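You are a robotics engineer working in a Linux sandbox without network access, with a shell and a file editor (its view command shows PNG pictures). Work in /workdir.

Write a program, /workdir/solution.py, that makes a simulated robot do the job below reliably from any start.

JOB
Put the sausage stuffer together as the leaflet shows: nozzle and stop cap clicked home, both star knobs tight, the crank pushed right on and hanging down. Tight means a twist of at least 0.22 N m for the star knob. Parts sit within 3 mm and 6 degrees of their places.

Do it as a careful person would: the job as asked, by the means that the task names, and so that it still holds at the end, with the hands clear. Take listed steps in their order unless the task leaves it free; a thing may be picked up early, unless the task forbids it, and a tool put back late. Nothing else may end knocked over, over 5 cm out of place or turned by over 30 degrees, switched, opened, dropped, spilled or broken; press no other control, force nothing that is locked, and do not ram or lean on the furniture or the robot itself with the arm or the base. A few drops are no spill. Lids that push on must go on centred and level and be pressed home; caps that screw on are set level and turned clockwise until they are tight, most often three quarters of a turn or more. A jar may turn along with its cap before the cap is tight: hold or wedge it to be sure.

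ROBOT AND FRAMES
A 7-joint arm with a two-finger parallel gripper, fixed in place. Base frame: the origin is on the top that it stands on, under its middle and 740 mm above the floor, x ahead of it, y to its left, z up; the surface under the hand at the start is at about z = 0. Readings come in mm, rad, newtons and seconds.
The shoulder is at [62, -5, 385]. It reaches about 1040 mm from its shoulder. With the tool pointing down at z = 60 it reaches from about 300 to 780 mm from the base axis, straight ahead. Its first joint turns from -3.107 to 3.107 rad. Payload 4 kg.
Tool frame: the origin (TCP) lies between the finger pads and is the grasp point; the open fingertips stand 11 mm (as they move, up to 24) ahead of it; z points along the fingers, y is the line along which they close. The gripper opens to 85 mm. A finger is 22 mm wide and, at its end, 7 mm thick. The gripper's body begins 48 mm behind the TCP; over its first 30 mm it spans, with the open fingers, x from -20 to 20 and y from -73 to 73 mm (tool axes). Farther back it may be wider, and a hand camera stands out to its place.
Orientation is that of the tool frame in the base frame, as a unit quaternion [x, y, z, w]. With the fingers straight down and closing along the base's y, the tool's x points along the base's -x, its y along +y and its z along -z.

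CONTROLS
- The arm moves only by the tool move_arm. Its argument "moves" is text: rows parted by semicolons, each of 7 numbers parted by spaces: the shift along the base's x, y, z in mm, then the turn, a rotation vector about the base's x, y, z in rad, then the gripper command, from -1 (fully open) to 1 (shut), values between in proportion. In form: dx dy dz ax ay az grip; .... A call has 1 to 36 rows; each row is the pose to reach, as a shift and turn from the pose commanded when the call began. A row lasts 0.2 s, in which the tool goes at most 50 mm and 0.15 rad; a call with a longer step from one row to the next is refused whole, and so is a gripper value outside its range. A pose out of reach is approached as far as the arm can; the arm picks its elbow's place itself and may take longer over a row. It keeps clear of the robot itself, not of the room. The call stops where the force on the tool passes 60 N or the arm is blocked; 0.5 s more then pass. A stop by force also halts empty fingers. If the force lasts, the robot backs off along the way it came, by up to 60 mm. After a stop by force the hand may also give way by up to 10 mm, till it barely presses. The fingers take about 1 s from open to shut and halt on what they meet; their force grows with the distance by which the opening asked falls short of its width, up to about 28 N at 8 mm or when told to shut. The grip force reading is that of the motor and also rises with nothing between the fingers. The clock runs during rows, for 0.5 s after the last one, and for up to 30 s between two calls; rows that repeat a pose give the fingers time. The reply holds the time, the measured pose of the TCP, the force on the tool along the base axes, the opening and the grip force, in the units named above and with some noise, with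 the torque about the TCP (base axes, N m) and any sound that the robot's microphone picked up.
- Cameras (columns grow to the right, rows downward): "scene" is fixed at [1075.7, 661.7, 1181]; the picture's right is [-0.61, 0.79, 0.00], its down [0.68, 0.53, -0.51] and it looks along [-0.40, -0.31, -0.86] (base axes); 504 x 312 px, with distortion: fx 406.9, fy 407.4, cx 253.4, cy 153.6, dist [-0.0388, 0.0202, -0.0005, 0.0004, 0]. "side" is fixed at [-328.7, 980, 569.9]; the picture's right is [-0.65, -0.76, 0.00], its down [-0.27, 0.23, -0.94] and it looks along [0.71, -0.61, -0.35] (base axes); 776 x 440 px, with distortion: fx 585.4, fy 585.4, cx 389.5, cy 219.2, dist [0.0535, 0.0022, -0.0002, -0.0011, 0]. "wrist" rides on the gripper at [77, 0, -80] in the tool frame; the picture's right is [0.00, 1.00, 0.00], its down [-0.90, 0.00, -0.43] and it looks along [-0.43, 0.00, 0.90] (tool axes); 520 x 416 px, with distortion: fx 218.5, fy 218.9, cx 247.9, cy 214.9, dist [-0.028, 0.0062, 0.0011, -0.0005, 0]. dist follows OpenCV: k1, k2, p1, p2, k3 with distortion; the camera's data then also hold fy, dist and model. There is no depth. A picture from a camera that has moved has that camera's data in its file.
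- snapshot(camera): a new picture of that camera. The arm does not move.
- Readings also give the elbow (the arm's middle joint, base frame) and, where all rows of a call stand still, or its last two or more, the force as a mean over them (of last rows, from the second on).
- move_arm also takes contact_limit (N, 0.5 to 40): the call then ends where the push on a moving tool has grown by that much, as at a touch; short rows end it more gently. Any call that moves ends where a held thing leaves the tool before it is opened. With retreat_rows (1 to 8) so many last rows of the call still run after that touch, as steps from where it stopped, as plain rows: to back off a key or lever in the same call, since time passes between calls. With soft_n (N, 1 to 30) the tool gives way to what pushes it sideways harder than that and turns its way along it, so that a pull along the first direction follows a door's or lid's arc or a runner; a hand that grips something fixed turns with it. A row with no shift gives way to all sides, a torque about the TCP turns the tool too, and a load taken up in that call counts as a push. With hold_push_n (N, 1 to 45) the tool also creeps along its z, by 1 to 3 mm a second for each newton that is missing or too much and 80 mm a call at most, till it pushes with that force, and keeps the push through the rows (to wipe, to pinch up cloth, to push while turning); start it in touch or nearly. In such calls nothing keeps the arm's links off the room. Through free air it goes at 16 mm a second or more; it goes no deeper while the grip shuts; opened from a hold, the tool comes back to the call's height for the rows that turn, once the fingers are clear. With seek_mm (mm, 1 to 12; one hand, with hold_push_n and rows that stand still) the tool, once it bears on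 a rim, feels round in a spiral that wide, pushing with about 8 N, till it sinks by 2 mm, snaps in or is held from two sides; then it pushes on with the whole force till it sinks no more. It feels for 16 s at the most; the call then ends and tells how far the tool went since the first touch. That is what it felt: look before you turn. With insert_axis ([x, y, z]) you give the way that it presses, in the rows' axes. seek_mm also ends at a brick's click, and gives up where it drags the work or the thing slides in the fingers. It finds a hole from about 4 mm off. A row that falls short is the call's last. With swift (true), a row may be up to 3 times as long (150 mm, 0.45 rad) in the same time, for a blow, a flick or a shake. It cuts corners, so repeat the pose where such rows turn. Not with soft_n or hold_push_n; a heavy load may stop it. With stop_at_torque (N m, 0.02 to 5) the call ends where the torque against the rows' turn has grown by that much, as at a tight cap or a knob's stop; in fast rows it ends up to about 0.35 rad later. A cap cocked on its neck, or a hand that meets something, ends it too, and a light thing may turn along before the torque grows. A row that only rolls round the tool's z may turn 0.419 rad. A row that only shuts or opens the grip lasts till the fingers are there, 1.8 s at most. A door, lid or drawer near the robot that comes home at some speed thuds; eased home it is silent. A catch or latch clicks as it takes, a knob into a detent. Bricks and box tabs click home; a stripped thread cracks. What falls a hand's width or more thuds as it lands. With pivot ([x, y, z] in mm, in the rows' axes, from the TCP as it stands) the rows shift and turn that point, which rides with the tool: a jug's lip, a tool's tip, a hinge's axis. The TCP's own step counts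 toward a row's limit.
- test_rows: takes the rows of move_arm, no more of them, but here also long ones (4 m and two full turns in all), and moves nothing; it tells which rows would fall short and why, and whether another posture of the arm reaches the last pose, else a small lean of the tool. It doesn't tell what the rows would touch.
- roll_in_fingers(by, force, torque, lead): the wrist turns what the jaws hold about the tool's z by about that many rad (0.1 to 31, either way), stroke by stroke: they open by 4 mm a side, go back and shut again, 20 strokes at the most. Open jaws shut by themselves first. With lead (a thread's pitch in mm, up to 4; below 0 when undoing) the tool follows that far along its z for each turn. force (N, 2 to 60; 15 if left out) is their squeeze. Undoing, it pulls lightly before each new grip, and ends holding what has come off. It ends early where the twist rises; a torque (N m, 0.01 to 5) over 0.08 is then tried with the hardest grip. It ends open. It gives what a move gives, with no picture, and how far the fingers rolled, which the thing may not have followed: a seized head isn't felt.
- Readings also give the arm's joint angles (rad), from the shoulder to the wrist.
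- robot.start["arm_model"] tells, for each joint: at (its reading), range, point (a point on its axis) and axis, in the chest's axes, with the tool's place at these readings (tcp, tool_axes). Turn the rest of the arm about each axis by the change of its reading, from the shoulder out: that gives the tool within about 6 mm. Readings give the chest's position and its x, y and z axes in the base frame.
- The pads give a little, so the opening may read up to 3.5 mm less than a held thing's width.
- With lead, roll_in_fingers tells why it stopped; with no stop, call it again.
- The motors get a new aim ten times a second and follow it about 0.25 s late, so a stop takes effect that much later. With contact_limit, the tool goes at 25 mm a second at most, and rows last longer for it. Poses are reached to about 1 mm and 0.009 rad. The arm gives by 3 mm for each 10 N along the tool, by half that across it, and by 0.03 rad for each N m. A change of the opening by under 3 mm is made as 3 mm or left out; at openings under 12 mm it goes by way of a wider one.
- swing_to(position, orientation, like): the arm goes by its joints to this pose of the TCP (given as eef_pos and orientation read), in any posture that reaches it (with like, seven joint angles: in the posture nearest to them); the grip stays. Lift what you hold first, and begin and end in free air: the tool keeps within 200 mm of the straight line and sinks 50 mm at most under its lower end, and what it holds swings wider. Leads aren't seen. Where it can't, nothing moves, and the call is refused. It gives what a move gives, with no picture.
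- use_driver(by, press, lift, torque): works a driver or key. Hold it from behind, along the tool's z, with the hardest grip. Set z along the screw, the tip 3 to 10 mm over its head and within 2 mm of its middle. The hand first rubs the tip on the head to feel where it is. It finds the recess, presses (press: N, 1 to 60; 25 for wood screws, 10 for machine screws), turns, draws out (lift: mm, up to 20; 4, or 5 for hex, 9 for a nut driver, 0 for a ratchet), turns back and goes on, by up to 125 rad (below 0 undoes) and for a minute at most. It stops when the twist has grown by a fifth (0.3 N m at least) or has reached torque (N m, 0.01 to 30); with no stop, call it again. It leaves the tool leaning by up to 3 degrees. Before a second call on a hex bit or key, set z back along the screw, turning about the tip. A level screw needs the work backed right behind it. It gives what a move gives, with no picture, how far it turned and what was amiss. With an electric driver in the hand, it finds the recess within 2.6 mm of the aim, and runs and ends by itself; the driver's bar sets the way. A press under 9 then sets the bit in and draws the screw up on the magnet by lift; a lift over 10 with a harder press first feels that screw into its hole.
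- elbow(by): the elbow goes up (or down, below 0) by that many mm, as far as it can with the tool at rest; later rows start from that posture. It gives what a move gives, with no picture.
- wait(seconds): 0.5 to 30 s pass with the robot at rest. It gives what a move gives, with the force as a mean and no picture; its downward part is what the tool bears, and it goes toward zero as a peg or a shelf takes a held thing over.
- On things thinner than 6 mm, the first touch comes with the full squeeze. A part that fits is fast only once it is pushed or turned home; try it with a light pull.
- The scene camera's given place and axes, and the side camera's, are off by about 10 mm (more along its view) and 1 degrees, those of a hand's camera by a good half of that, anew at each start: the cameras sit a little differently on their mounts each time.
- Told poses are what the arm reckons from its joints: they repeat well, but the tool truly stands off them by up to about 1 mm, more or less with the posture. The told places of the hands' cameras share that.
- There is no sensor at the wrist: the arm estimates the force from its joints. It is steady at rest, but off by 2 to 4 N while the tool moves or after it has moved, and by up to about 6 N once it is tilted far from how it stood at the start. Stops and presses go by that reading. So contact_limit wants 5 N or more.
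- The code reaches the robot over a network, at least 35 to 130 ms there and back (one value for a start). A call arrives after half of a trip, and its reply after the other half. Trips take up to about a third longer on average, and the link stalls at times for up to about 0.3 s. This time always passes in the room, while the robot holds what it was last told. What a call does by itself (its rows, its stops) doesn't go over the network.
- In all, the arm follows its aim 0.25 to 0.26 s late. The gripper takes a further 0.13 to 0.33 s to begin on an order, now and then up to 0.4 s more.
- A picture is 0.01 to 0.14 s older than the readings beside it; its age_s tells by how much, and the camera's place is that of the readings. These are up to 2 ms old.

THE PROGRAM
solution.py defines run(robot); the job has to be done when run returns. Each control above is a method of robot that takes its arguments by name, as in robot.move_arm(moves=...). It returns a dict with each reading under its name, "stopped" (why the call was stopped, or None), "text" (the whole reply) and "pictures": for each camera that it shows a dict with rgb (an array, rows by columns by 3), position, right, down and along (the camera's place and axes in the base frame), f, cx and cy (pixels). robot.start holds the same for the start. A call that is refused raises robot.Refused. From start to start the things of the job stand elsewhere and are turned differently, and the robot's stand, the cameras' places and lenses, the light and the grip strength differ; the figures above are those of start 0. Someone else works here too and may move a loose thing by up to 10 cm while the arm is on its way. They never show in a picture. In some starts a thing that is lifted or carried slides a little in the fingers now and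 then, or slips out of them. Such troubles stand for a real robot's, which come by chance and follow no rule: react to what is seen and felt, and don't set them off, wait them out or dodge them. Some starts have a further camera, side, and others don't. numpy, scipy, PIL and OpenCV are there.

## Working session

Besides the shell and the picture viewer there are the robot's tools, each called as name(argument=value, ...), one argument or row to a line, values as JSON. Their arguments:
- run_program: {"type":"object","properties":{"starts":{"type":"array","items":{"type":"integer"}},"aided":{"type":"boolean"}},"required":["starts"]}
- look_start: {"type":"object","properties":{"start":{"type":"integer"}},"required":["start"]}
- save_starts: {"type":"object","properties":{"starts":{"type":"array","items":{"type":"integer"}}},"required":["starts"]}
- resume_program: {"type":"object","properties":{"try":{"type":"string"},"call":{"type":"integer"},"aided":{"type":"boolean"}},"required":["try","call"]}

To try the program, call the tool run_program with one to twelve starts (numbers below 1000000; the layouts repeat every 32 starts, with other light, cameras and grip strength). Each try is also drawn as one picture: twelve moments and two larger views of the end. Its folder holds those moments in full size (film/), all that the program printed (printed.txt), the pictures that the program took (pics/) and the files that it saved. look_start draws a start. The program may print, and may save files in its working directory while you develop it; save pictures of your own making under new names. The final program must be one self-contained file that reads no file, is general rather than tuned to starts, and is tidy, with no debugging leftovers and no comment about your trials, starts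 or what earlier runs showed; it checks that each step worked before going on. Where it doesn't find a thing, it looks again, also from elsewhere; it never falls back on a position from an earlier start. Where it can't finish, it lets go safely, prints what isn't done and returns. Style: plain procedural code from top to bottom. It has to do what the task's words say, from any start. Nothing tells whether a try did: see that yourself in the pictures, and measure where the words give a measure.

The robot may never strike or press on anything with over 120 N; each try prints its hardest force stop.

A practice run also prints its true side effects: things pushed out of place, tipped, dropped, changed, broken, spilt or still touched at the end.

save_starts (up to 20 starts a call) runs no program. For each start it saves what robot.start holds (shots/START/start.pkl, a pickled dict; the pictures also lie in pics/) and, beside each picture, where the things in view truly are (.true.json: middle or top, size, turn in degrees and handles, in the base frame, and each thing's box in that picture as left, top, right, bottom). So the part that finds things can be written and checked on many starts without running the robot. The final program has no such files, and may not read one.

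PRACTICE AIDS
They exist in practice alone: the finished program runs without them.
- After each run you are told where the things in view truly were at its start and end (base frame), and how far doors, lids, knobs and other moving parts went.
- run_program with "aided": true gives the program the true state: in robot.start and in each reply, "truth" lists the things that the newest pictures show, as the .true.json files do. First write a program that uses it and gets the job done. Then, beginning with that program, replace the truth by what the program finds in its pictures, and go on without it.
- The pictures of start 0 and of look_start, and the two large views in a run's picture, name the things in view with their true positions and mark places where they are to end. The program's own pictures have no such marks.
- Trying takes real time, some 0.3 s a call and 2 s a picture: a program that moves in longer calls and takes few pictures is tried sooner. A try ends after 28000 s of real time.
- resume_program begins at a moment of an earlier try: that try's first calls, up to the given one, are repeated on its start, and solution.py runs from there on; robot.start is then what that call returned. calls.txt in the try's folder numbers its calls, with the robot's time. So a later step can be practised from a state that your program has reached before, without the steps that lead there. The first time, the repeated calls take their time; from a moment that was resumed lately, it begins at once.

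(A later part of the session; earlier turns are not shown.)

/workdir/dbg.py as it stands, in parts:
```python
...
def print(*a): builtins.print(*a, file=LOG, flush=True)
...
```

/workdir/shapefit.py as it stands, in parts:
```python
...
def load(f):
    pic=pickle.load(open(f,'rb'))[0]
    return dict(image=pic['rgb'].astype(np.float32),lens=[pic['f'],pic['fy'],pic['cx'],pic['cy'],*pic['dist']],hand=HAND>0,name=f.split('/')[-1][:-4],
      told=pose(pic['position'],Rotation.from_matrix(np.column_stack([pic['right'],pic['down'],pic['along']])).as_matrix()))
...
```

run_program(
  starts=[0,1,2,3,4,6,7,8,9,10,11,13],
  aided=true,
)

```text
start 0: the program ran to its end; ended at 750 s after 332 calls; force stops 0; side effects: stuffer knob is still touched; picture: runs/015_start0/film.png
truly, at the start (base frame, mm): locking pin middle [836.0, 199.0, 8.0], turned 61.0 degrees; stuffer barrel middle [616.0, 103.0, 50.0], turned -4.0 degrees; stuffer piston middle [707.0, 231.0, 89.0], turned 49.0 degrees; gearbox bridge middle [378.0, 113.0, 22.0], turned -2.0 degrees; stuffer crank middle [233.0, 163.0, 29.0], turned 116.0 degrees; stuffer nozzle middle [369.0, 378.0, 26.0], turned -76.0 degrees; star knob middle [341.0, 214.0, 15.0], turned -101.0 degrees; star knob middle [354.0, 287.0, 15.0], turned 116.0 degrees; round stop cap middle [808.0, 268.0, 14.0], turned -2.0 degrees; nozzle rest middle [373.0, 379.0, 13.0], turned -167.0 degrees; pin block middle [700.0, 370.0, 20.0], turned 180.0 degrees
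truly, at the end (base frame, mm): locking pin middle [518.0, 290.0, 41.0], turned 50.0 degrees; stuffer barrel middle [530.0, 220.0, 102.0], turned 11.0 degrees; stuffer piston middle [530.0, 221.0, 141.0], turned 62.0 degrees; gearbox bridge middle [530.0, 247.0, 174.0], turned -180.0 degrees; stuffer crank middle [233.0, 163.0, 29.0], turned 116.0 degrees; stuffer nozzle middle [530.0, 337.0, 27.0], turned -178.0 degrees; star knob middle [464.0, 220.0, 176.0], turned -145.0 degrees; star knob middle [190.0, 421.0, 30.0], turned 120.0 degrees; round stop cap middle [808.0, 268.0, 14.0], turned -2.0 degrees; nozzle rest middle [373.0, 378.0, 13.0], turned -167.0 degrees
Trouble('too much trouble')
done: ['knob 1'] troubles 8 ['the arm did not get through', 'the knob 2 does not sit right in the fingers', 'too much trouble'] sim 750 s
calls 332 pictures 57 real 1159 s

start 1: the program ran to its end; ended at 716 s after 335 calls; force stops 0; side effects: stuffer knob is still touched; picture: runs/015_start1/film.png
truly, at the start (base frame, mm): locking pin middle [435.0, -335.0, 8.0], turned -93.0 degrees; stuffer barrel middle [307.0, -145.0, 50.0], turned 120.0 degrees; stuffer piston middle [145.0, -368.0, 89.0], turned 35.0 degrees; gearbox bridge middle [651.0, -134.0, 22.0], turned -102.0 degrees; stuffer crank middle [783.0, -167.0, 29.0], turned -166.0 degrees; stuffer nozzle middle [797.0, -306.0, 26.0], turned 70.0 degrees; star knob middle [550.0, -398.0, 15.0], turned 126.0 degrees; star knob middle [643.0, -367.0, 15.0], turned -87.0 degrees; round stop cap middle [388.0, -403.0, 14.0], turned 169.0 degrees; leaflet middle [379.0, 81.0, 133.0], turned 0.0 degrees
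truly, at the end (base frame, mm): locking pin middle [482.0, -290.0, 41.0], turned 163.0 degrees; stuffer barrel middle [470.0, -220.0, 102.0], turned -135.0 degrees; stuffer piston middle [470.0, -220.0, 141.0], turned 83.0 degrees; gearbox bridge middle [469.0, -247.0, 174.0], turned 0.0 degrees; stuffer crank middle [783.0, -167.0, 29.0], turned -166.0 degrees; stuffer nozzle middle [470.0, -337.0, 27.0], turned -2.0 degrees; star knob middle [536.0, -220.0, 176.0], turned -170.0 degrees; star knob middle [189.0, -420.0, 30.0], turned -59.0 degrees; round stop cap middle [388.0, -403.0, 14.0], turned 169.0 degrees; pin block middle [300.0, -370.0, 20.0], turned 0.0 degrees
Trouble('too much trouble')
done: ['knob 1'] troubles 7 ['the fingers did not close on the knob 2', 'the knob 2 does not sit right in the fingers', 'too much trouble'] sim 716 s
calls 335 pictures 56 real 1094 s

start 2: the program ran to its end; ended at 791 s after 349 calls; force stops 0; side effects: stuffer knob is still touched; picture: runs/015_start2/film.png
truly, at the start (base frame, mm): locking pin middle [164.0, -205.0, 8.0], turned 16.0 degrees; stuffer barrel middle [323.0, -51.0, 50.0], turned 137.0 degrees; stuffer piston middle [609.0, -282.0, 89.0], turned 124.0 degrees; gearbox bridge middle [731.0, -51.0, 22.0], turned -6.0 degrees; stuffer crank middle [874.0, 50.0, 29.0], turned 118.0 degrees; stuffer nozzle middle [758.0, -293.0, 26.0], turned 99.0 degrees; star knob middle [711.0, -170.0, 15.0], turned -4.0 degrees; star knob middle [776.0, -173.0, 15.0], turned 52.0 degrees; round stop cap middle [236.0, -292.0, 14.0], turned 29.0 degrees; leaflet middle [566.0, 163.0, 133.0], turned -5.0 degrees
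truly, at the end (base frame, mm): locking pin middle [532.0, -189.0, 41.0], turned 115.0 degrees; stuffer barrel middle [519.0, -120.0, 102.0], turned -134.0 degrees; stuffer piston middle [519.0, -120.0, 141.0], turned 141.0 degrees; gearbox bridge middle [520.0, -147.0, 174.0], turned 0.0 degrees; stuffer crank middle [874.0, 50.0, 29.0], turned 118.0 degrees; stuffer nozzle middle [520.0, -237.0, 27.0], turned 3.0 degrees; star knob middle [586.0, -120.0, 176.0], turned -34.0 degrees; star knob middle [480.0, -1.0, 30.0], turned -61.0 degrees; round stop cap middle [236.0, -292.0, 14.0], turned 29.0 degrees; leaflet middle [566.0, 163.0, 133.0], turned -5.0 degrees; pin block middle [350.0, -270.0, 20.0], turned 0.0 degrees; nozzle rest middle [753.0, -293.0, 13.0], turned 9.0 degrees
Trouble('too much trouble')
done: ['knob 1'] troubles 8 ['the fingers did not close on the bridge', 'the knob 2 does not sit right in the fingers', 'too much trouble'] sim 791 s
calls 349 pictures 59 real 1236 s

start 3: the program ran to its end; ended at 1316 s after 533 calls; force stops 0; side effects: none; picture: runs/015_start3/film.png
truly, at the start (base frame, mm): locking pin middle [205.0, -220.0, 8.0], turned 35.0 degrees; stuffer barrel middle [118.0, -359.0, 50.0], turned 24.0 degrees; stuffer piston middle [371.0, -120.0, 89.0], turned -140.0 degrees; gearbox bridge middle [566.0, -117.0, 22.0], turned -17.0 degrees; stuffer crank middle [797.0, -317.0, 29.0], turned -170.0 degrees; stuffer nozzle middle [660.0, -305.0, 26.0], turned 98.0 degrees; star knob middle [596.0, -226.0, 15.0], turned 136.0 degrees; star knob middle [788.0, -133.0, 15.0], turned 17.0 degrees; round stop cap middle [317.0, -293.0, 14.0], turned -147.0 degrees; leaflet middle [548.0,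 89.0, 133.0], turned 8.0 degrees; nozzle rest middle [657.0, -305.0, 13.0], turned 8.0 degrees
truly, at the end (base frame, mm): locking pin middle [482.0, -290.0, 41.0], turned -104.0 degrees; stuffer barrel middle [469.0, -220.0, 102.0], turned 54.0 degrees; stuffer piston middle [470.0, -220.0, 141.0], turned -158.0 degrees; gearbox bridge middle [469.0, -248.0, 174.0], turned 0.0 degrees; stuffer crank middle [482.0, -298.0, 147.0], turned 1.0 degrees; stuffer nozzle middle [470.0, -337.0, 28.0], turned -7.0 degrees; star knob middle [404.0, -220.0, 175.0], turned -33.0 degrees; star knob middle [536.0, -220.0, 175.0], turned 13.0 degrees; round stop cap middle [470.0, -220.0, 234.0], turned -117.0 degrees; nozzle rest middle [657.0, -305.0, 13.0], turned 8.0 degrees; pin block middle [300.0, -370.0, 20.0], turned 0.0 degrees
done: ['crank'] troubles 2 ['the fingers did not close on the pin', 'the pin does not sit right in the fingers'] sim 1316 s
calls 533 pictures 84 real 2086 s

start 4: the program ran to its end; ended at 1186 s after 485 calls; force stops 0; side effects: none; picture: runs/015_start4/film.png
truly, at the start (base frame, mm): locking pin middle [315.0, -71.0, 8.0], turned -145.0 degrees; stuffer barrel middle [484.0, 316.0, 50.0], turned -138.0 degrees; stuffer piston middle [340.0, -196.0, 89.0], turned 88.0 degrees; gearbox bridge middle [636.0, 382.0, 22.0], turned 35.0 degrees; stuffer crank middle [759.0, 481.0, 29.0], turned 39.0 degrees; stuffer nozzle middle [730.0, 159.0, 26.0], turned 142.0 degrees; star knob middle [624.0, 209.0, 15.0], turned -143.0 degrees; star knob middle [712.0, 295.0, 15.0], turned -75.0 degrees; round stop cap middle [392.0, 27.0, 14.0], turned -71.0 degrees; pin block middle [474.0, -49.0, 20.0], turned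 45.0 degrees
truly, at the end (base frame, mm): locking pin middle [545.0, 137.0, 41.0], turned -111.0 degrees; stuffer barrel middle [487.0, 177.0, 102.0], turned -144.0 degrees; stuffer piston middle [488.0, 177.0, 141.0], turned 135.0 degrees; gearbox bridge middle [506.0, 158.0, 174.0], turned 45.0 degrees; stuffer crank middle [643.0, 334.0, 29.0], turned 90.0 degrees; stuffer nozzle middle [571.0, 95.0, 26.0], turned 49.0 degrees; star knob middle [535.0, 224.0, 175.0], turned -81.0 degrees; star knob middle [441.0, 130.0, 175.0], turned -140.0 degrees; round stop cap middle [488.0, 177.0, 234.0], turned -57.0 degrees; nozzle rest middle [728.0, 157.0, 13.0], turned 51.0 degrees; leaflet middle [246.0, 385.0, 133.0], turned 50.0 degrees
Trouble('too much trouble')
done: ['cap'] troubles 9 ['the fingers did not close on the pin', 'the arm did not get through', 'too much trouble'] sim 1186 s
calls 485 pictures 76 real 1751 s

start 6: the program ran to its end; ended at 751 s after 424 calls; force stops 0; side effects: stuffer knob is still touched; picture: runs/015_start6/film.png
truly, at the start (base frame, mm): locking pin middle [399.0, -62.0, 8.0], turned -43.0 degrees; stuffer barrel middle [234.0, -91.0, 50.0], turned -86.0 degrees; stuffer piston middle [252.0, -219.0, 89.0], turned 109.0 degrees; gearbox bridge middle [784.0, -28.0, 22.0], turned 114.0 degrees; stuffer crank middle [846.0, -199.0, 29.0], turned -61.0 degrees; stuffer nozzle middle [710.0, -348.0, 26.0], turned 67.0 degrees; star knob middle [563.0, -145.0, 15.0], turned 31.0 degrees; star knob middle [608.0, -235.0, 15.0], turned -94.0 degrees; round stop cap middle [162.0, -287.0, 14.0], turned 22.0 degrees; leaflet middle [374.0, 141.0, 133.0], turned 0.0 degrees
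truly, at the end (base frame, mm): locking pin middle [431.0, -240.0, 41.0], turned -111.0 degrees; stuffer barrel middle [420.0, -170.0, 102.0], turned -175.0 degrees; stuffer piston middle [420.0, -170.0, 141.0], turned 119.0 degrees; gearbox bridge middle [420.0, -197.0, 174.0], turned 0.0 degrees; stuffer crank middle [846.0, -199.0, 29.0], turned -61.0 degrees; stuffer nozzle middle [420.0, -287.0, 26.0], turned 4.0 degrees; star knob middle [563.0, -145.0, 15.0], turned 31.0 degrees; star knob middle [486.0, -171.0, 202.0], turned -90.0 degrees; round stop cap middle [162.0, -287.0, 14.0], turned 22.0 degrees; pin block middle [250.0, -320.0, 20.0], turned 0.0 degrees; leaflet middle [374.0, 141.0, 133.0], turned 0.0 degrees; nozzle rest middle [707.0, -346.0, 13.0], turned -24.0 degrees
Trouble('too much trouble')
done: ['bridge'] troubles 7 ['the knob 1 does not sit right in the fingers', 'too much trouble'] sim 751 s
calls 424 pictures 73 real 1140 s

start 7: the program ran to its end; ended at 1428 s after 635 calls; force stops 0; side effects: none; picture: runs/015_start7/film.png
truly, at the start (base frame, mm): locking pin middle [36.0, -322.0, 8.0], turned -173.0 degrees; stuffer barrel middle [342.0, -116.0, 50.0], turned -171.0 degrees; stuffer piston middle [213.0, -235.0, 89.0], turned -90.0 degrees; gearbox bridge middle [536.0, -103.0, 22.0], turned 66.0 degrees; stuffer crank middle [790.0, -123.0, 29.0], turned -47.0 degrees; stuffer nozzle middle [541.0, -415.0, 26.0], turned 77.0 degrees; star knob middle [526.0, -308.0, 15.0], turned -116.0 degrees; star knob middle [722.0, -293.0, 15.0], turned -150.0 degrees; round stop cap middle [315.0, -456.0, 14.0], turned -161.0 degrees; pin block middle [200.0, -370.0, 20.0], turned 0.0 degrees
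truly, at the end (base frame, mm): locking pin middle [382.0, -289.0, 41.0], turned -173.0 degrees; stuffer barrel middle [370.0, -220.0, 102.0], turned -66.0 degrees; stuffer piston middle [369.0, -220.0, 141.0], turned -81.0 degrees; gearbox bridge middle [369.0, -247.0, 174.0], turned 0.0 degrees; stuffer crank middle [777.0, -176.0, 11.0], turned 29.0 degrees; stuffer nozzle middle [370.0, -337.0, 27.0], turned 0.0 degrees; star knob middle [436.0, -220.0, 175.0], turned -95.0 degrees; star knob middle [304.0, -220.0, 175.0], turned 89.0 degrees; round stop cap middle [369.0, -220.0, 234.0], turned -131.0 degrees; leaflet middle [352.0, 110.0, 133.0], turned 1.0 degrees
Trouble('too much trouble')
done: ['cap'] troubles 9 ['the barrel does not sit right in the fingers', 'the arm did not get through', 'the crank is not to be seen', 'the crank cannot be got at'] sim 1428 s
calls 635 pictures 108 real 2274 s

start 8: the program ran to its end; ended at 895 s after 420 calls; force stops 0; side effects: stuffer knob is still touched; picture: runs/015_start8/film.png
truly, at the start (base frame, mm): locking pin middle [598.0, -342.0, 8.0], turned 37.0 degrees; stuffer barrel middle [470.0, -378.0, 50.0], turned -142.0 degrees; stuffer piston middle [239.0, -247.0, 89.0], turned 173.0 degrees; gearbox bridge middle [852.0, -79.0, 22.0], turned 148.0 degrees; stuffer crank middle [867.0, -286.0, 29.0], turned 130.0 degrees; stuffer nozzle middle [680.0, -421.0, 26.0], turned 83.0 degrees; star knob middle [674.0, -331.0, 15.0], turned 157.0 degrees; star knob middle [665.0, -189.0, 15.0], turned 11.0 degrees; round stop cap middle [344.0, -291.0, 14.0], turned 170.0 degrees; pin block middle [350.0, -370.0, 20.0], turned 0.0 degrees
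truly, at the end (base frame, mm): locking pin middle [532.0, -289.0, 41.0], turned 75.0 degrees; stuffer barrel middle [520.0, -220.0, 102.0], turned -127.0 degrees; stuffer piston middle [519.0, -220.0, 141.0], turned -170.0 degrees; gearbox bridge middle [519.0, -247.0, 174.0], turned 0.0 degrees; stuffer crank middle [867.0, -286.0, 29.0], turned 130.0 degrees; stuffer nozzle middle [519.0, -337.0, 27.0], turned -3.0 degrees; star knob middle [120.0, -420.0, 31.0], turned 82.0 degrees; star knob middle [586.0, -220.0, 176.0], turned -105.0 degrees; round stop cap middle [344.0, -291.0, 14.0], turned 170.0 degrees; pin block middle [350.0, -370.0, 20.0], turned 0.0 degrees
Trouble('too much trouble')
done: ['knob 1'] troubles 8 ['the arm did not get through', 'the knob 2 does not sit right in the fingers', 'too much trouble'] sim 895 s
calls 420 pictures 70 real 1455 s

start 9: the program ran to its end; ended at 541 s after 294 calls; force stops 0; side effects: stuffer knob is still touched; picture: runs/015_start9/film.png
truly, at the start (base frame, mm): locking pin middle [513.0, -343.0, 8.0], turned 115.0 degrees; stuffer barrel middle [310.0, -182.0, 50.0], turned -27.0 degrees; stuffer piston middle [87.0, -240.0, 89.0], turned 0.0 degrees; gearbox bridge middle [549.0, -72.0, 22.0], turned 6.0 degrees; stuffer crank middle [896.0, -254.0, 29.0], turned 84.0 degrees; stuffer nozzle middle [672.0, -350.0, 26.0], turned 102.0 degrees; star knob middle [753.0, -60.0, 15.0], turned 180.0 degrees; star knob middle [873.0, -192.0, 15.0], turned 168.0 degrees; round stop cap middle [210.0, -258.0, 14.0], turned -106.0 degrees; pin block middle [350.0, -320.0, 20.0], turned 0.0 degrees; nozzle rest middle [669.0, -350.0, 13.0], turned 11.0 degrees; leaflet middle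 [433.0, 126.0, 133.0], turned -4.0 degrees
truly, at the end (base frame, mm): locking pin middle [532.0, -240.0, 41.0], turned -165.0 degrees; stuffer barrel middle [519.0, -170.0, 102.0], turned -115.0 degrees; stuffer piston middle [520.0, -170.0, 141.0], turned 121.0 degrees; gearbox bridge middle [520.0, -197.0, 174.0], turned 0.0 degrees; stuffer crank middle [896.0, -254.0, 29.0], turned 84.0 degrees; stuffer nozzle middle [520.0, -287.0, 27.0], turned 0.0 degrees; star knob middle [221.0, -371.0, 31.0], turned 120.0 degrees; star knob middle [873.0, -192.0, 15.0], turned 168.0 degrees; round stop cap middle [210.0, -258.0, 14.0], turned -106.0 degrees; pin block middle [350.0, -320.0, 20.0], turned 0.0 degrees
Trouble('too much trouble')
done: ['bridge'] troubles 8 ['the fingers did not close on the barrel', 'the knob 1 does not sit right in the fingers', 'too much trouble'] sim 541 s
calls 294 pictures 51 real 873 s

start 10: the program ran to its end; ended at 810 s after 372 calls; force stops 0; side effects: stuffer knob is still touched; picture: runs/015_start10/film.png
truly, at the start (base frame, mm): locking pin middle [554.0, -325.0, 8.0], turned 131.0 degrees; stuffer barrel middle [325.0, -160.0, 50.0], turned 84.0 degrees; stuffer piston middle [112.0, -260.0, 89.0], turned -47.0 degrees; gearbox bridge middle [850.0, 70.0, 22.0], turned -162.0 degrees; stuffer crank middle [802.0, -131.0, 29.0], turned -23.0 degrees; stuffer nozzle middle [795.0, -357.0, 26.0], turned 90.0 degrees; star knob middle [653.0, -278.0, 15.0], turned 30.0 degrees; star knob middle [729.0, -207.0, 15.0], turned 129.0 degrees; round stop cap middle [256.0, -336.0, 14.0], turned 158.0 degrees; leaflet middle [421.0, 113.0, 133.0], turned -7.0 degrees; pin block middle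 [350.0, -320.0, 20.0], turned 0.0 degrees
truly, at the end (base frame, mm): locking pin middle [532.0, -239.0, 41.0], turned -154.0 degrees; stuffer barrel middle [520.0, -171.0, 102.0], turned 173.0 degrees; stuffer piston middle [520.0, -171.0, 141.0], turned 88.0 degrees; gearbox bridge middle [520.0, -198.0, 174.0], turned 0.0 degrees; stuffer crank middle [802.0, -131.0, 29.0], turned -23.0 degrees; stuffer nozzle middle [520.0, -287.0, 26.0], turned 4.0 degrees; star knob middle [701.0, -51.0, 29.0], turned 59.0 degrees; star knob middle [586.0, -170.0, 176.0], turned 81.0 degrees; round stop cap middle [256.0, -336.0, 14.0], turned 158.0 degrees; leaflet middle [421.0, 113.0, 133.0], turned -7.0 degrees; nozzle rest middle [791.0, -357.0, 13.0], turned 0.0 degrees; pin block middle [350.0, -320.0, 20.0], turned 0.0 degrees
Trouble('too much trouble')
done: ['knob 1'] troubles 8 ['the fingers did not close on the barrel', 'the knob 2 does not sit right in the fingers', 'too much trouble'] sim 810 s
calls 372 pictures 62 real 1279 s

start 11: the program ran to its end; ended at 524 s after 313 calls; force stops 0; side effects: none; picture: runs/015_start11/film.png
truly, at the start (base frame, mm): locking pin middle [789.0, -307.0, 8.0], turned -37.0 degrees; stuffer barrel middle [545.0, -374.0, 50.0], turned -117.0 degrees; stuffer piston middle [687.0, -305.0, 89.0], turned 131.0 degrees; gearbox bridge middle [207.0, -73.0, 22.0], turned 140.0 degrees; stuffer crank middle [317.0, 186.0, 29.0], turned 129.0 degrees; stuffer nozzle middle [458.0, 27.0, 26.0], turned -169.0 degrees; star knob middle [369.0, -103.0, 15.0], turned 104.0 degrees; star knob middle [313.0, -50.0, 15.0], turned 32.0 degrees; round stop cap middle [583.0, -95.0, 14.0], turned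 -36.0 degrees; leaflet middle [405.0, -485.0, 133.0], turned 135.0 degrees
truly, at the end (base frame, mm): locking pin middle [679.0, -148.0, 27.0], turned 80.0 degrees; stuffer barrel middle [545.0, -374.0, 50.0], turned -117.0 degrees; stuffer piston middle [687.0, -305.0, 89.0], turned 131.0 degrees; gearbox bridge middle [207.0, -73.0, 22.0], turned 140.0 degrees; stuffer crank middle [317.0, 186.0, 29.0], turned 129.0 degrees; stuffer nozzle middle [613.0, -137.0, 27.0], turned 135.0 degrees; star knob middle [369.0, -103.0, 15.0], turned 104.0 degrees; star knob middle [313.0, -50.0, 15.0], turned 32.0 degrees; round stop cap middle [588.0, 7.0, 14.0], turned -65.0 degrees; nozzle rest middle [459.0, 24.0, 13.0], turned 101.0 degrees
Trouble('too much trouble')
done: ['nozzle'] troubles 7 ['the arm did not get through', 'the pin is not to be seen', 'too much trouble'] sim 524 s
calls 313 pictures 68 real 788 s

start 13: the program ran to its end; ended at 537 s after 308 calls; force stops 0; side effects: stuffer pin on the floor; picture: runs/015_start13/film.png
truly, at the start (base frame, mm): locking pin middle [197.0, -248.0, 8.0], turned -114.0 degrees; stuffer barrel middle [225.0, -351.0, 50.0], turned -62.0 degrees; stuffer piston middle [426.0, -110.0, 89.0], turned 5.0 degrees; gearbox bridge middle [694.0, -132.0, 22.0], turned 59.0 degrees; stuffer crank middle [915.0, -90.0, 29.0], turned -96.0 degrees; stuffer nozzle middle [796.0, -389.0, 26.0], turned 75.0 degrees; star knob middle [638.0, -336.0, 15.0], turned 74.0 degrees; star knob middle [855.0, -240.0, 15.0], turned 77.0 degrees; round stop cap middle [489.0, -378.0, 14.0], turned 156.0 degrees; leaflet middle [428.0, 93.0, 133.0], turned 3.0 degrees; pin block middle [350.0, -370.0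, 20.0], turned 0.0 degrees
truly, at the end (base frame, mm): locking pin middle [200.0, -342.0, -732.0], turned -7.0 degrees; stuffer barrel middle [225.0, -351.0, 50.0], turned -62.0 degrees; stuffer piston middle [426.0, -110.0, 89.0], turned 5.0 degrees; gearbox bridge middle [694.0, -132.0, 22.0], turned 59.0 degrees; stuffer crank middle [915.0, -90.0, 29.0], turned -96.0 degrees; stuffer nozzle middle [519.0, -337.0, 27.0], turned -1.0 degrees; star knob middle [638.0, -336.0, 15.0], turned 74.0 degrees; star knob middle [855.0, -240.0, 15.0], turned 77.0 degrees; round stop cap middle [541.0, -81.0, 14.0], turned -159.0 degrees; nozzle rest middle [792.0, -388.0, 13.0], turned -16.0 degrees; leaflet middle [428.0, 93.0, 133.0], turned 3.0 degrees
Trouble('too much trouble')
done: ['nozzle'] troubles 7 ['the arm did not get through', 'the pin is not to be seen', 'too much trouble'] sim 537 s
calls 308 pictures 68 real 775 s
```

```bash
cd /workdir; grep -h KEYS runs/015*/log.txt | head -1; for s in 0 1 2 3 4 6 7 8 9 10 11 13; do echo "--- $s"; grep -B3 -m2 "^Trouble" runs/015_start$s/log.txt | grep -v "^--" | cut -c1-230; done
```

```text
--- 0
  approach bridge pic 35 ok sup 0.54 col 0.93 [1.1 -0.3 0.2 | -0.0 0.0 0.0] w=66.4
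  look_in_hand bridge pic 36 ok sup 0.45 col 0.94 [0.1 0.2 -0.1 | 0.2 0.2 0.4] w=44.1
   #207 move_arm {} t=388 F=[ 0.9 -0.4  0.3] M=[-0.01, 0.06, 0.03] w=13.2 stopped in row 5: the held thing left the tool; the commanded pose is now the measured one
Trouble: the arm did not get through
  approach knob 2 pic 51 ok sup 0.59 col 0.96 [0.2 -0.4 0.1 | -0.0 0.0 -0.3] w=60.5
  look_in_hand knob 2 pic 52 BAD sup 0.23 col 0.91 [2.9 -0.2 0.6 | -0.8 -6.7 0.0] w=37.6
  look_in_hand knob 2 pic 52 BAD sup 0.25 col 0.91 [4.7 0.1 -2.1 | -0.6 -7.5 0.5] w=37.6
Trouble: the knob 2 does not sit right in the fingers
--- 1
  approach knob 2 pic 44 ok sup 0.63 col 0.91 [-0.0 -0.6 0.0 | -0.0 -0.0 -11.1] w=60.5
 plan knob 2 cost 0.2 lean 0>0 width 38 opening 60
  approach knob 2 pic 45 ok sup 0.62 col 0.91 [-0.1 0.1 0.1 | 0.0 0.0 -0.2] w=60.5
Trouble: the fingers did not close on the knob 2
  approach knob 2 pic 51 ok sup 0.66 col 0.90 [-0.2 -0.2 -0.1 | -0.0 0.0 -1.0] w=60.5
  look_in_hand knob 2 pic 52 BAD sup 0.21 col 0.93 [-0.3 -0.3 -0.7 | -0.0 -1.2 -0.2] w=37.4
  look_in_hand knob 2 pic 52 BAD sup 0.24 col 0.90 [0.2 -1.3 -1.4 | 4.5 2.0 0.9] w=37.4
Trouble: the knob 2 does not sit right in the fingers
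--- 2
  travel #184 q=[-0.26, 0.81, -0.39, 1.16, 0.35, 1.02, -0.22] off [0.1 0.1 -0.6 | -0.0 -0.1 -0.2]
 plan bridge cost 0.4 lean 0>0 width 44 opening 66
  approach bridge pic 34 ok sup 0.57 col 0.89 [-0.4 0.4 0.9 | -0.0 0.0 -0.1] w=65.9
Trouble: the fingers did not close on the bridge
  approach knob 2 pic 53 ok sup 0.59 col 0.96 [-1.0 0.2 0.1 | -0.0 0.0 -1.2] w=60.5
  look_in_hand knob 2 pic 54 BAD sup 0.18 col 0.91 [-0.2 -0.0 0.4 | -0.6 -0.8 0.1] w=37.8
  look_in_hand knob 2 pic 54 BAD sup 0.19 col 0.90 [1.7 -0.6 -2.9 | 0.9 -1.8 1.0] w=37.8
Trouble: the knob 2 does not sit right in the fingers
--- 3
 plan pin cost 2.2 lean 45>45 width 15 opening 37
  travel #100 q=[-0.11, 1.39, 0.86, 1.09, -0.19, 1.26, -1.99] off [0.1 -0.5 -0.1 | 0.1 0.1 -0.3]
  approach pin pic 19 ok sup 0.58 col 0.95 [-0.7 4.1 -0.1 | -0.0 0.0 -0.8] w=36.4
Trouble: the fingers did not close on the pin
  approach pin pic 24 ok sup 0.44 col 0.88 [-0.7 0.2 -0.0 | -0.0 0.0 -1.7] w=36.9
  look_in_hand pin pic 25 BAD sup 0.31 col 0.48 [-1.6 0.5 -0.2 | -0.5 1.2 -0.9] w=14.8
  look_in_hand pin pic 25 BAD sup 0.31 col 0.49 [-2.1 0.7 0.2 | -0.6 2.5 2.5] w=14.8
Trouble: the pin does not sit right in the fingers
--- 4
 plan pin None
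 plan pin cost 4.0 lean 15>15 width 18 opening 40
  approach pin pic 15 ok sup 0.48 col 0.97 [-1.0 1.0 -0.0 | -0.0 -0.0 -0.5] w=40.4
Trouble: the fingers did not close on the pin
  approach barrel pic 29 ok sup 0.67 col 0.94 [-0.2 0.0 0.7 | 0.1 -0.0 0.0] w=29.6
  look_in_hand barrel pic 30 ok sup 0.59 col 0.69 [-0.5 0.1 -0.6 | 0.9 -0.1 0.1] w=7.2
   #171 move_arm {} t=316 F=[-0.1 -1.5  0.9] M=[0.14, -0.08, 0.06] w=0.0 stopped in row 5: the held thing left the tool; the commanded pose is now the measured one
Trouble: the arm did not get through
--- 6
  look_in_hand knob 1 pic 44 ok sup 0.40 col 0.94 [-0.2 -0.2 -0.5 | 0.3 -0.1 -14.3] w=37.6
  look_in_hand knob 1 pic 45 BAD sup 0.30 col 0.90 [-0.3 -0.2 0.4 | 0.2 -0.1 -0.3] w=37.6
  look_in_hand knob 1 pic 45 BAD sup 0.31 col 0.90 [-0.4 -0.2 0.5 | 0.1 -0.1 -0.5] w=37.6
Trouble: the knob 1 does not sit right in the fingers
  look_in_hand knob 1 pic 52 ok sup 0.38 col 0.94 [-0.3 -0.0 -0.3 | 0.5 -0.2 -14.6] w=37.6
  look_in_hand knob 1 pic 53 BAD sup 0.31 col 0.91 [0.2 0.3 0.3 | 0.1 -0.0 -0.5] w=37.6
  look_in_hand knob 1 pic 53 BAD sup 0.31 col 0.91 [0.3 0.3 0.3 | 0.3 -0.1 -0.7] w=37.6
Trouble: the knob 1 does not sit right in the fingers
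--- 7
  approach barrel pic 28 ok sup 0.43 col 0.43 [0.5 -0.2 0.5 | -0.0 0.1 0.0] w=28.9
  look_in_hand barrel pic 29 BAD sup 0.30 col 0.20 [-0.4 -1.8 -0.6 | 1.3 -0.2 1.0] w=7.0
  look_in_hand barrel pic 29 BAD sup 0.29 col 0.20 [0.1 -1.8 -0.7 | 1.3 -0.3 1.6] w=7.0
Trouble: the barrel does not sit right in the fingers
  approach bridge pic 43 ok sup 0.53 col 0.93 [-0.6 0.3 0.8 | -0.2 -0.0 0.1] w=65.9
  look_in_hand bridge pic 44 ok sup 0.47 col 0.84 [-0.6 -1.1 -0.5 | -0.2 -0.0 -0.1] w=44.0
   #255 move_arm {} t=467 F=[ 0.1  0.2 -0.4] M=[0.1, 0.09, -0.05] w=21.1 stopped in row 4: the held thing left the tool; the commanded pose is now the measured one
Trouble: the arm did not get through
--- 8
  approach piston pic 38 ok sup 0.52 col 0.94 [0.4 -0.4 0.9 | -0.2 -0.1 2.3] w=35.5
  look_in_hand piston pic 39 ok sup 0.51 col 0.92 [0.9 -0.5 -1.4 | -0.2 -0.2 0.1] w=14.0
   #230 move_arm {} t=414 F=[-0.9 -0.7 -1.6] M=[0.16, -0.04, -0.07] w=0.0 stopped in row 4: the held thing left the tool; the commanded pose is now the measured one
Trouble: the arm did not get through
  approach knob 2 pic 64 ok sup 0.59 col 0.95 [-0.9 0.2 0.2 | -0.0 0.0 -0.9] w=60.1
  look_in_hand knob 2 pic 65 BAD sup 0.29 col 0.93 [1.8 0.0 -0.6 | 1.1 -4.2 -0.4] w=37.8
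  look_in_hand knob 2 pic 65 BAD sup 0.30 col 0.93 [3.8 -0.4 -4.4 | 0.6 -4.4 -0.2] w=37.8
Trouble: the knob 2 does not sit right in the fingers
--- 9
== barrel (call 129, 434 s real)
 plan barrel cost 0.2 lean 7>7 width 7 opening 29
  approach barrel pic 25 ok sup 0.51 col 0.72 [0.3 0.4 0.5 | -0.0 0.1 0.1] w=29.6
Trouble: the fingers did not close on the barrel
  approach knob 1 pic 45 ok sup 0.49 col 0.93 [-1.2 -0.2 0.2 | -0.0 -0.0 -0.2] w=60.5
  look_in_hand knob 1 pic 46 BAD sup 0.19 col 0.92 [1.8 -0.0 0.5 | -0.2 -4.6 0.6] w=38.1
  look_in_hand knob 1 pic 46 BAD sup 0.20 col 0.89 [2.0 1.6 1.1 | 3.5 -6.0 -0.3] w=38.1
Trouble: the knob 1 does not sit right in the fingers
--- 10
== barrel (call 129, 446 s real)
 plan barrel cost 0.2 lean 7>7 width 7 opening 29
  approach barrel pic 25 ok sup 0.48 col 0.73 [0.1 0.7 0.4 | -0.1 0.1 0.4] w=29.7
Trouble: the fingers did not close on the barrel
  approach knob 2 pic 56 ok sup 0.50 col 0.94 [-0.1 0.3 0.0 | -0.0 0.0 0.4] w=60.5
  look_in_hand knob 2 pic 57 BAD sup 0.21 col 0.92 [1.2 -0.0 -0.2 | -0.4 -2.4 -0.1] w=37.4
  look_in_hand knob 2 pic 57 BAD sup 0.22 col 0.91 [3.2 0.6 -3.9 | 0.2 -2.9 -0.3] w=37.4
Trouble: the knob 2 does not sit right in the fingers
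--- 11
  approach pin pic 19 ok sup 0.55 col 0.93 [-0.9 0.0 -0.1 | -0.0 0.0 0.5] w=75.1
  look_in_hand pin pic 20 ok sup 0.44 col 0.94 [-0.1 0.5 -0.3 | -0.0 -0.8 -1.3] w=53.1
   #110 move_arm {} t=216 F=[-0.7  1.1 -0.9] M=[-0.02, -0.16, 0.16] w=35.1 stopped in row 20: the held thing left the tool; the commanded pose is now the measured one
Trouble: the arm did not get through
  travel #159 q=[0.17, 0.4, -0.65, 1.96, 0.51, 1.13, -0.04] off [-0.6 -0.2 -0.3 | 0.1 -0.1 -0.0]
   locate pin ['0.11', '0.10', '0.08', '0.07']
  identify pin False False pic 32
Trouble: the pin is not to be seen
--- 13
  approach pin pic 19 ok sup 0.50 col 0.88 [0.6 0.8 -0.1 | -0.0 0.0 2.4] w=75.7
  look_in_hand pin pic 20 ok sup 0.49 col 0.88 [-1.0 -0.2 -0.4 | -0.3 -0.1 0.7] w=52.9
   #113 move_arm {} t=232 F=[ 0.8  0.3 -0.2] M=[0.03, 0.11, -0.21] w=37.3 heard: thud / stopped in row 19: the held thing left the tool; the commanded pose is now the measured one
Trouble: the arm did not get through
  travel #161 q=[0.24, 0.93, 0.52, 1.05, -0.02, 0.92, 0.72] off [0.3 0.2 0.3 | 0.1 -0.0 0.0]
   locate pin ['0.15', '0.10', '0.07']
  identify pin False False pic 32
Trouble: the pin is not to be seen
```

```bash
cd /workdir; cat > mon.py <<'E'
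import sys,glob,cv2,pickle,numpy as np
ims=[]; W=int(sys.argv[2]); cols=int(sys.argv[3]); run=sys.argv[1]; st='*'
for a in sys.argv[4:]:
    if ':' in a: st,a=a.split(':')
    d=glob.glob('runs/%s_start%s'%(run,st))[0]; crop=None
    if a.endswith('c'): a=a[:-1]; crop=1
    if a[0]=='p':
        im=cv2.resize(pickle.load(open(d+'/p%03d.pkl'%int(a[1:]),'rb'))[0]['image'][:,:,::-1].copy(),None,fx=2,fy=2,interpolation=cv2.INTER_CUBIC); L=[im]
    else: L=[cv2.imread(f) for f in sorted(glob.glob(d+'/o%03d_*.jpg'%int(a)))]
    for im in L:
        if crop: im=im[330:770,222:772].copy()
        im=cv2.resize(im,(W,int(W*.8)),interpolation=cv2.INTER_AREA if not crop else cv2.INTER_CUBIC); cv2.putText(im,'%s:%s'%(st,a),(5,int(W*.8)-8),0,.6,(0,255,255),2); ims.append(im)
while len(ims)%cols: ims.append(ims[0]*0)
cv2.imwrite('v/a.png',np.vstack([np.hstack(ims[i:i+cols]) for i in range(0,len(ims),cols)]))
E
python3 mon.py 015 400 4 0:51c 52c 6:44c 45c 3:24c 25c 7:29c 11:20c; for s in 4 7; do echo "--- $s"; grep -A14 "^== crank" runs/015_start$s/log.txt | head -42 | cut -c1-220; done
```

```text
--- 4
== crank (call 425, 1620 s real)
 plan crank None
 plan crank cost 3.2 lean 36>36 width 22 opening 44
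  approach crank pic 68 ok sup 0.67 col 0.84 [-1.4 -0.8 0.6 | 0.1 0.0 0.0] w=44.0
  look_in_hand crank pic 69 ok sup 0.64 col 0.72 [0.6 0.4 -1.0 | -0.3 -0.7 0.2] w=22.0
  travel #444 q=[-0.06, 1.36, -0.71, 1.04, 0.07, 0.74, 1.43] off [-0.8 -0.3 -0.3 | 0.3 0.5 -0.0]
  look_in_hand crank pic 70 ok sup 0.66 col 0.74 [-0.0 0.4 -0.1 | -0.1 -0.2 0.1] w=22.0
 plan crank cost 1.9 lean 55>35 width 22 opening 44
   #455 move_arm {} t=1128 F=[-0.6  0.6  0.3] M=[-0.01, 0.2, -0.08] w=40.4 the forearm leant on something, up to 68 N / hardest press of base, trunk or arm so far: 60 N / stops so far: 1 / stopped in row 12: the arm was 
Trouble: the arm did not get through
   #456 wait {} t=1130 F=[-0.6  0.6  0.2] M=[-0.02, 0.19, -0.07] w=40.4 hardest press of base, trunk or arm so far: 60 N / stops so far: 1
== crank (call 456, 1685 s real)
   #457 move_arm {} t=1133 F=[ 0.3 -1.4  1.8] M=[0.13, 0.18, 0.1] w=40.4 hardest press of base, trunk or arm so far: 60 N / stops so far: 1
   #458 move_arm {} t=1134 F=[-0.4 -0.8  2.1] M=[0.03, 0.04, 0.12] w=40.4 hardest press of base, trunk or arm so far: 60 N / stops so far: 1
   #459 wait {} t=1135 F=[-0.3 -0.7  2.2] M=[0.02, 0.05, 0.11] w=40.4 hardest press of base, trunk or arm so far: 60 N / stops so far: 1
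 plan crank cost 1.9 lean 55>35 width 22 opening 44
   #461 move_arm {} t=1140 F=[-1.2 -0.1  0.9] M=[0.08, 0.13, 0.21] w=40.4 the forearm leant on something, up to 55 N / hardest press of base, trunk or arm so far: 60 N / stops so far: 2 / stopped in row 12: the arm was b
Trouble: the arm did not get through
   #462 wait {} t=1142 F=[-1.2  0.   0.8] M=[0.08, 0.12, 0.21] w=40.4 hardest press of base, trunk or arm so far: 60 N / stops so far: 2
== crank (call 462, 1698 s real)
   #463 move_arm {} t=1145 F=[-0.3 -0.3  0.8] M=[-0.04, 0.18, 0.19] w=40.4 hardest press of base, trunk or arm so far: 60 N / stops so far: 2
   #464 move_arm {} t=1146 F=[-0.5 -0.5  0.9] M=[0.03, 0.18, 0.23] w=40.4 hardest press of base, trunk or arm so far: 60 N / stops so far: 2
   #465 wait {} t=1147 F=[-0.7 -0.8  1.1] M=[-0.02, 0.06, 0.28] w=40.4 hardest press of base, trunk or arm so far: 60 N / stops so far: 2
 plan crank cost 1.9 lean 55>35 width 22 opening 44
   #467 move_arm {} t=1151 F=[-1.5  0.9  0.5] M=[0.06, -0.03, 0.06] w=40.4 the forearm leant on something, up to 97 N / hardest press of base, trunk or arm so far: 88 N / stops so far: 3 / stopped in row 12: the arm was 
Trouble: the arm did not get through
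   #468 wait {} t=1153 F=[-1.6  1.   0.6] M=[0.07, -0.01, 0.05] w=40.4 hardest press of base, trunk or arm so far: 88 N / stops so far: 3
== crank (call 468, 1712 s real)
   #469 move_arm {} t=1156 F=[-0.7 -0.8  1.6] M=[-0.03, -0.21, -0.04] w=40.4 hardest press of base, trunk or arm so far: 88 N / stops so far: 3
   #470 move_arm {} t=1157 F=[-0.8 -1.   1.4] M=[0.0, -0.23, -0.05] w=40.4 hardest press of base, trunk or arm so far: 88 N / stops so far: 3
   #471 wait {} t=1158 F=[-0.8 -0.8  1.5] M=[-0.01, -0.24, -0.05] w=40.4 hardest press of base, trunk or arm so far: 88 N / stops so far: 3
 plan crank cost 1.9 lean 55>35 width 22 opening 44
   #473 move_arm {} t=1163 F=[-1.7  1.  -0.2] M=[-0.16, -0.18, -0.11] w=40.4 the forearm leant on something, up to 61 N / hardest press of base, trunk or arm so far: 88 N / stops so far: 4 / stopped in row 12: the arm wa
Trouble: the arm did not get through
   #474 wait {} t=1165 F=[-1.8  1.  -0.1] M=[-0.17, -0.18, -0.12] w=40.4 hardest press of base, trunk or arm so far: 88 N / stops so far: 4
== crank (call 474, 1725 s real)
   #475 move_arm {} t=1166 F=[-1.6  0.5 -0.5] M=[-0.05, -0.17, -0.06] w=40.4 hardest press of base, trunk or arm so far: 88 N / stops so far: 4
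   #476 move_arm {} t=1169 F=[-1.1 -0.2  0.8] M=[0.03, -0.06, 0.13] w=40.4 hardest press of base, trunk or arm so far: 88 N / stops so far: 4
   #477 wait {} t=1170 F=[-0.9  0.   0.7] M=[0.01, 0.06, 0.18] w=40.4 hardest press of base, trunk or arm so far: 88 N / stops so far: 4
 plan crank cost 1.9 lean 55>35 width 22 opening 44
   #479 move_arm {} t=1174 F=[-1.4  1.5  1.3] M=[0.14, 0.03, -0.32] w=40.4 the forearm leant on something, up to 101 N / hardest press of base, trunk or arm so far: 89 N / stops so far: 5 / stopped in row 12: the arm was
Trouble: the arm did not get through
--- 7
== crank (call 530, 2063 s real)
 plan crank None
 plan crank cost 2.7 lean 12>12 width 22 opening 44
  approach crank pic 88 ok sup 0.61 col 0.85 [-1.4 0.1 0.5 | 0.0 -0.1 0.2] w=44.0
  look_in_hand crank pic 89 ok sup 0.59 col 0.85 [-0.4 -0.4 -0.7 | -0.2 0.3 0.2] w=21.8
   #548 move_arm {} t=1293 F=[0.4 1.2 0. ] M=[0.02, 0.13, -0.09] w=0.0 stopped in row 9: the held thing left the tool; the commanded pose is now the measured one
Trouble: the arm did not get through
  travel #561 q=[0.27, 0.91, 0.41, 0.92, 0.02, 1.22, -0.02] off [-0.5 0.9 -0.1 | -0.0 -0.3 0.2]
   locate crank ['0.10', '0.09', '0.06', '0.06']
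  identify crank False False pic 92
  travel #565 q=[-0.77, 0.56, 0.59, 1.66, -0.58, 1.25, -0.11] off [-0.6 0.0 -0.7 | -0.1 -0.2 0.1]
  travel #569 q=[-0.36, 0.42, 0.45, 1.71, -0.2, 1.06, 0.2] off [-0.3 0.5 -0.4 | 0.0 -0.0 -0.1]
   locate crank ['0.10', '0.09', '0.06', '0.04']
  identify crank False False pic 95
  travel #580 q=[-1.42, 0.39, 1.02, 2.07, -0.56, 1.19, 0.22] off [0.4 -1.2 0.5 | -0.1 0.0 0.0]
--
== crank (call 604, 2212 s real)
  travel #606 q=[-0.75, 0.57, 0.63, 1.66, -0.59, 1.26, -0.1] off [-0.5 -0.1 0.2 | -0.0 0.1 0.0]
  travel #610 q=[-0.34, 0.42, 0.48, 1.72, -0.22, 1.05, 0.21] off [-0.9 0.7 -0.3 | -0.2 0.1 0.0]
   locate crank ['0.11', '0.09', '0.06', '0.03']
  identify crank True (array([-80.9, 238.1,  -0.2]), array([-0.,  0.,  1.])) pic 104
 plan crank None
 plan crank None
Trouble: the crank cannot be got at
== crank (call 621, 2248 s real)
 plan crank None
 plan crank None
Trouble: the crank cannot be got at
== crank (call 626, 2258 s real)
 plan crank None
 plan crank None
Trouble: the crank cannot be got at
== crank (call 631, 2267 s real)
 plan crank None
 plan crank None
Trouble: the crank cannot be got at
Traceback (most recent call last):
  File "solution.py", line 1520, in run
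    try: _run(Spy(robot))
         ~~~~^^^^^^^^^^^^
  File "solution.py", line 1418, in run
    work(start_job(robot))
```

View /workdir/v/a.png

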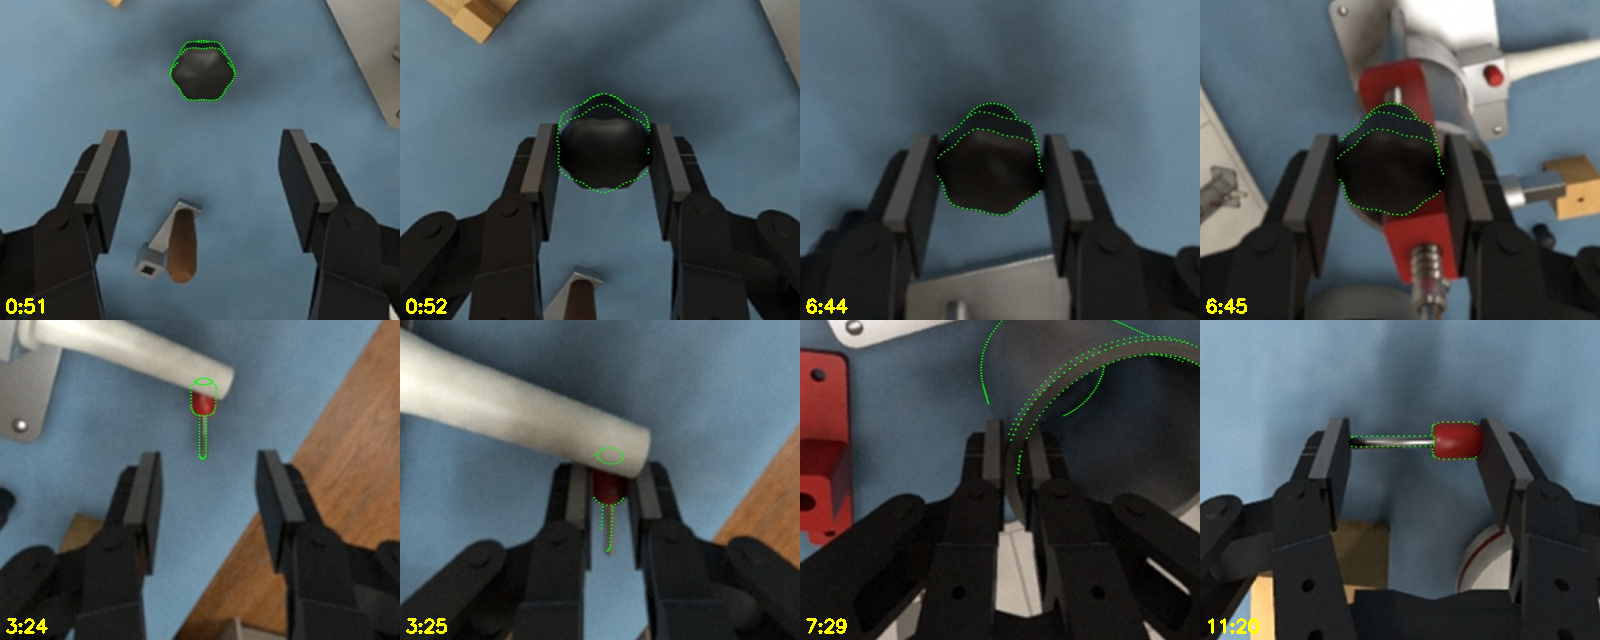

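```bash
cd /workdir; ls runs/015_start4/film | tail -3; python3 - <<'E'
import cv2,glob,numpy as np
f=sorted(glob.glob('runs/015_start4/film/*')); 
im=cv2.imread('runs/015_start4/film.png'); print(im.shape)
cv2.imwrite('v/a.png',im[600:,:640])
E
grep -h "#455" runs/015_start4/log.txt; grep -c travel runs/015_start*/log.txt | tr '\n' ' '; grep -h "travel" runs/015_start*/log.txt | sed 's/.*q=\[//' | awk -F, '{x=$3<0?-$3:$3; print int(x*10)/10}' | sort -n | uniq -c | tr '\n' ';'; python3 -c "
import pickle,numpy as np
np.set_printoptions(precision=3,suppress=True)
s=pickle.load(open('shots/4/start.pkl','rb')); m=s['arm_model']
for k,v in m.items(): print(k,np.array(v))"
```

```text
09_956s.png
10_1061s.png
11_1186s.png
(1000, 1280, 3)
   #455 move_arm {} t=1128 F=[-0.6  0.6  0.3] M=[-0.01, 0.2, -0.08] w=40.4 the forearm leant on something, up to 68 N / hardest press of base, trunk or arm so far: 60 N / stops so far: 1 / stopped in row 12: the arm was blocked (forearm on something outside); the commanded pose is now the measured one
runs/015_start0/log.txt:6 runs/015_start1/log.txt:6 runs/015_start10/log.txt:9 runs/015_start11/log.txt:17 runs/015_start13/log.txt:52 runs/015_start2/log.txt:15 runs/015_start3/log.txt:10 runs/015_start4/log.txt:5 runs/015_start6/log.txt:5 runs/015_start7/log.txt:59 runs/015_start8/log.txt:34 runs/015_start9/log.txt:14      25 0.3;     50 0.4;     41 0.5;     33 0.6;     27 0.7;     26 0.8;     12 0.9;     11 1;      3 1.1;      1 1.2;      1 1.3;      1 1.4;      1 1.6;at [ 0.27   0.58   0.797  1.391 -0.413  1.341 -2.604]
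range [[-3.054  3.054]
 [-2.199  2.199]
 [-3.054  3.054]
 [ 0.035  2.531]
 [-3.054  3.054]
 [-2.042  2.042]
 [-3.054  3.054]]
point [[  60.     0.  -128.3]
 [  61.4   -5.2    0. ]
 [ 174.2   19.4  176. ]
 [ 287.8   55.5  349.5]
 [ 464.7  -43.1  299.6]
 [ 553.4  -95.8  275.5]
 [ 553.4  -95.8  108.1]]
axis [[ 0.     0.     1.   ]
 [-0.267  0.964  0.   ]
 [-0.528 -0.146 -0.837]
 [ 0.39   0.833 -0.392]
 [-0.837  0.498  0.228]
 [ 0.512  0.859 -0.001]
 [ 0.     0.001  1.   ]]
slides [False False False False False False False]
tcp [553.4 -96.  -34. ]
tool_axes [[-1.    -0.     0.   ]
 [-0.     1.    -0.001]
 [-0.    -0.001 -1.   ]]
```

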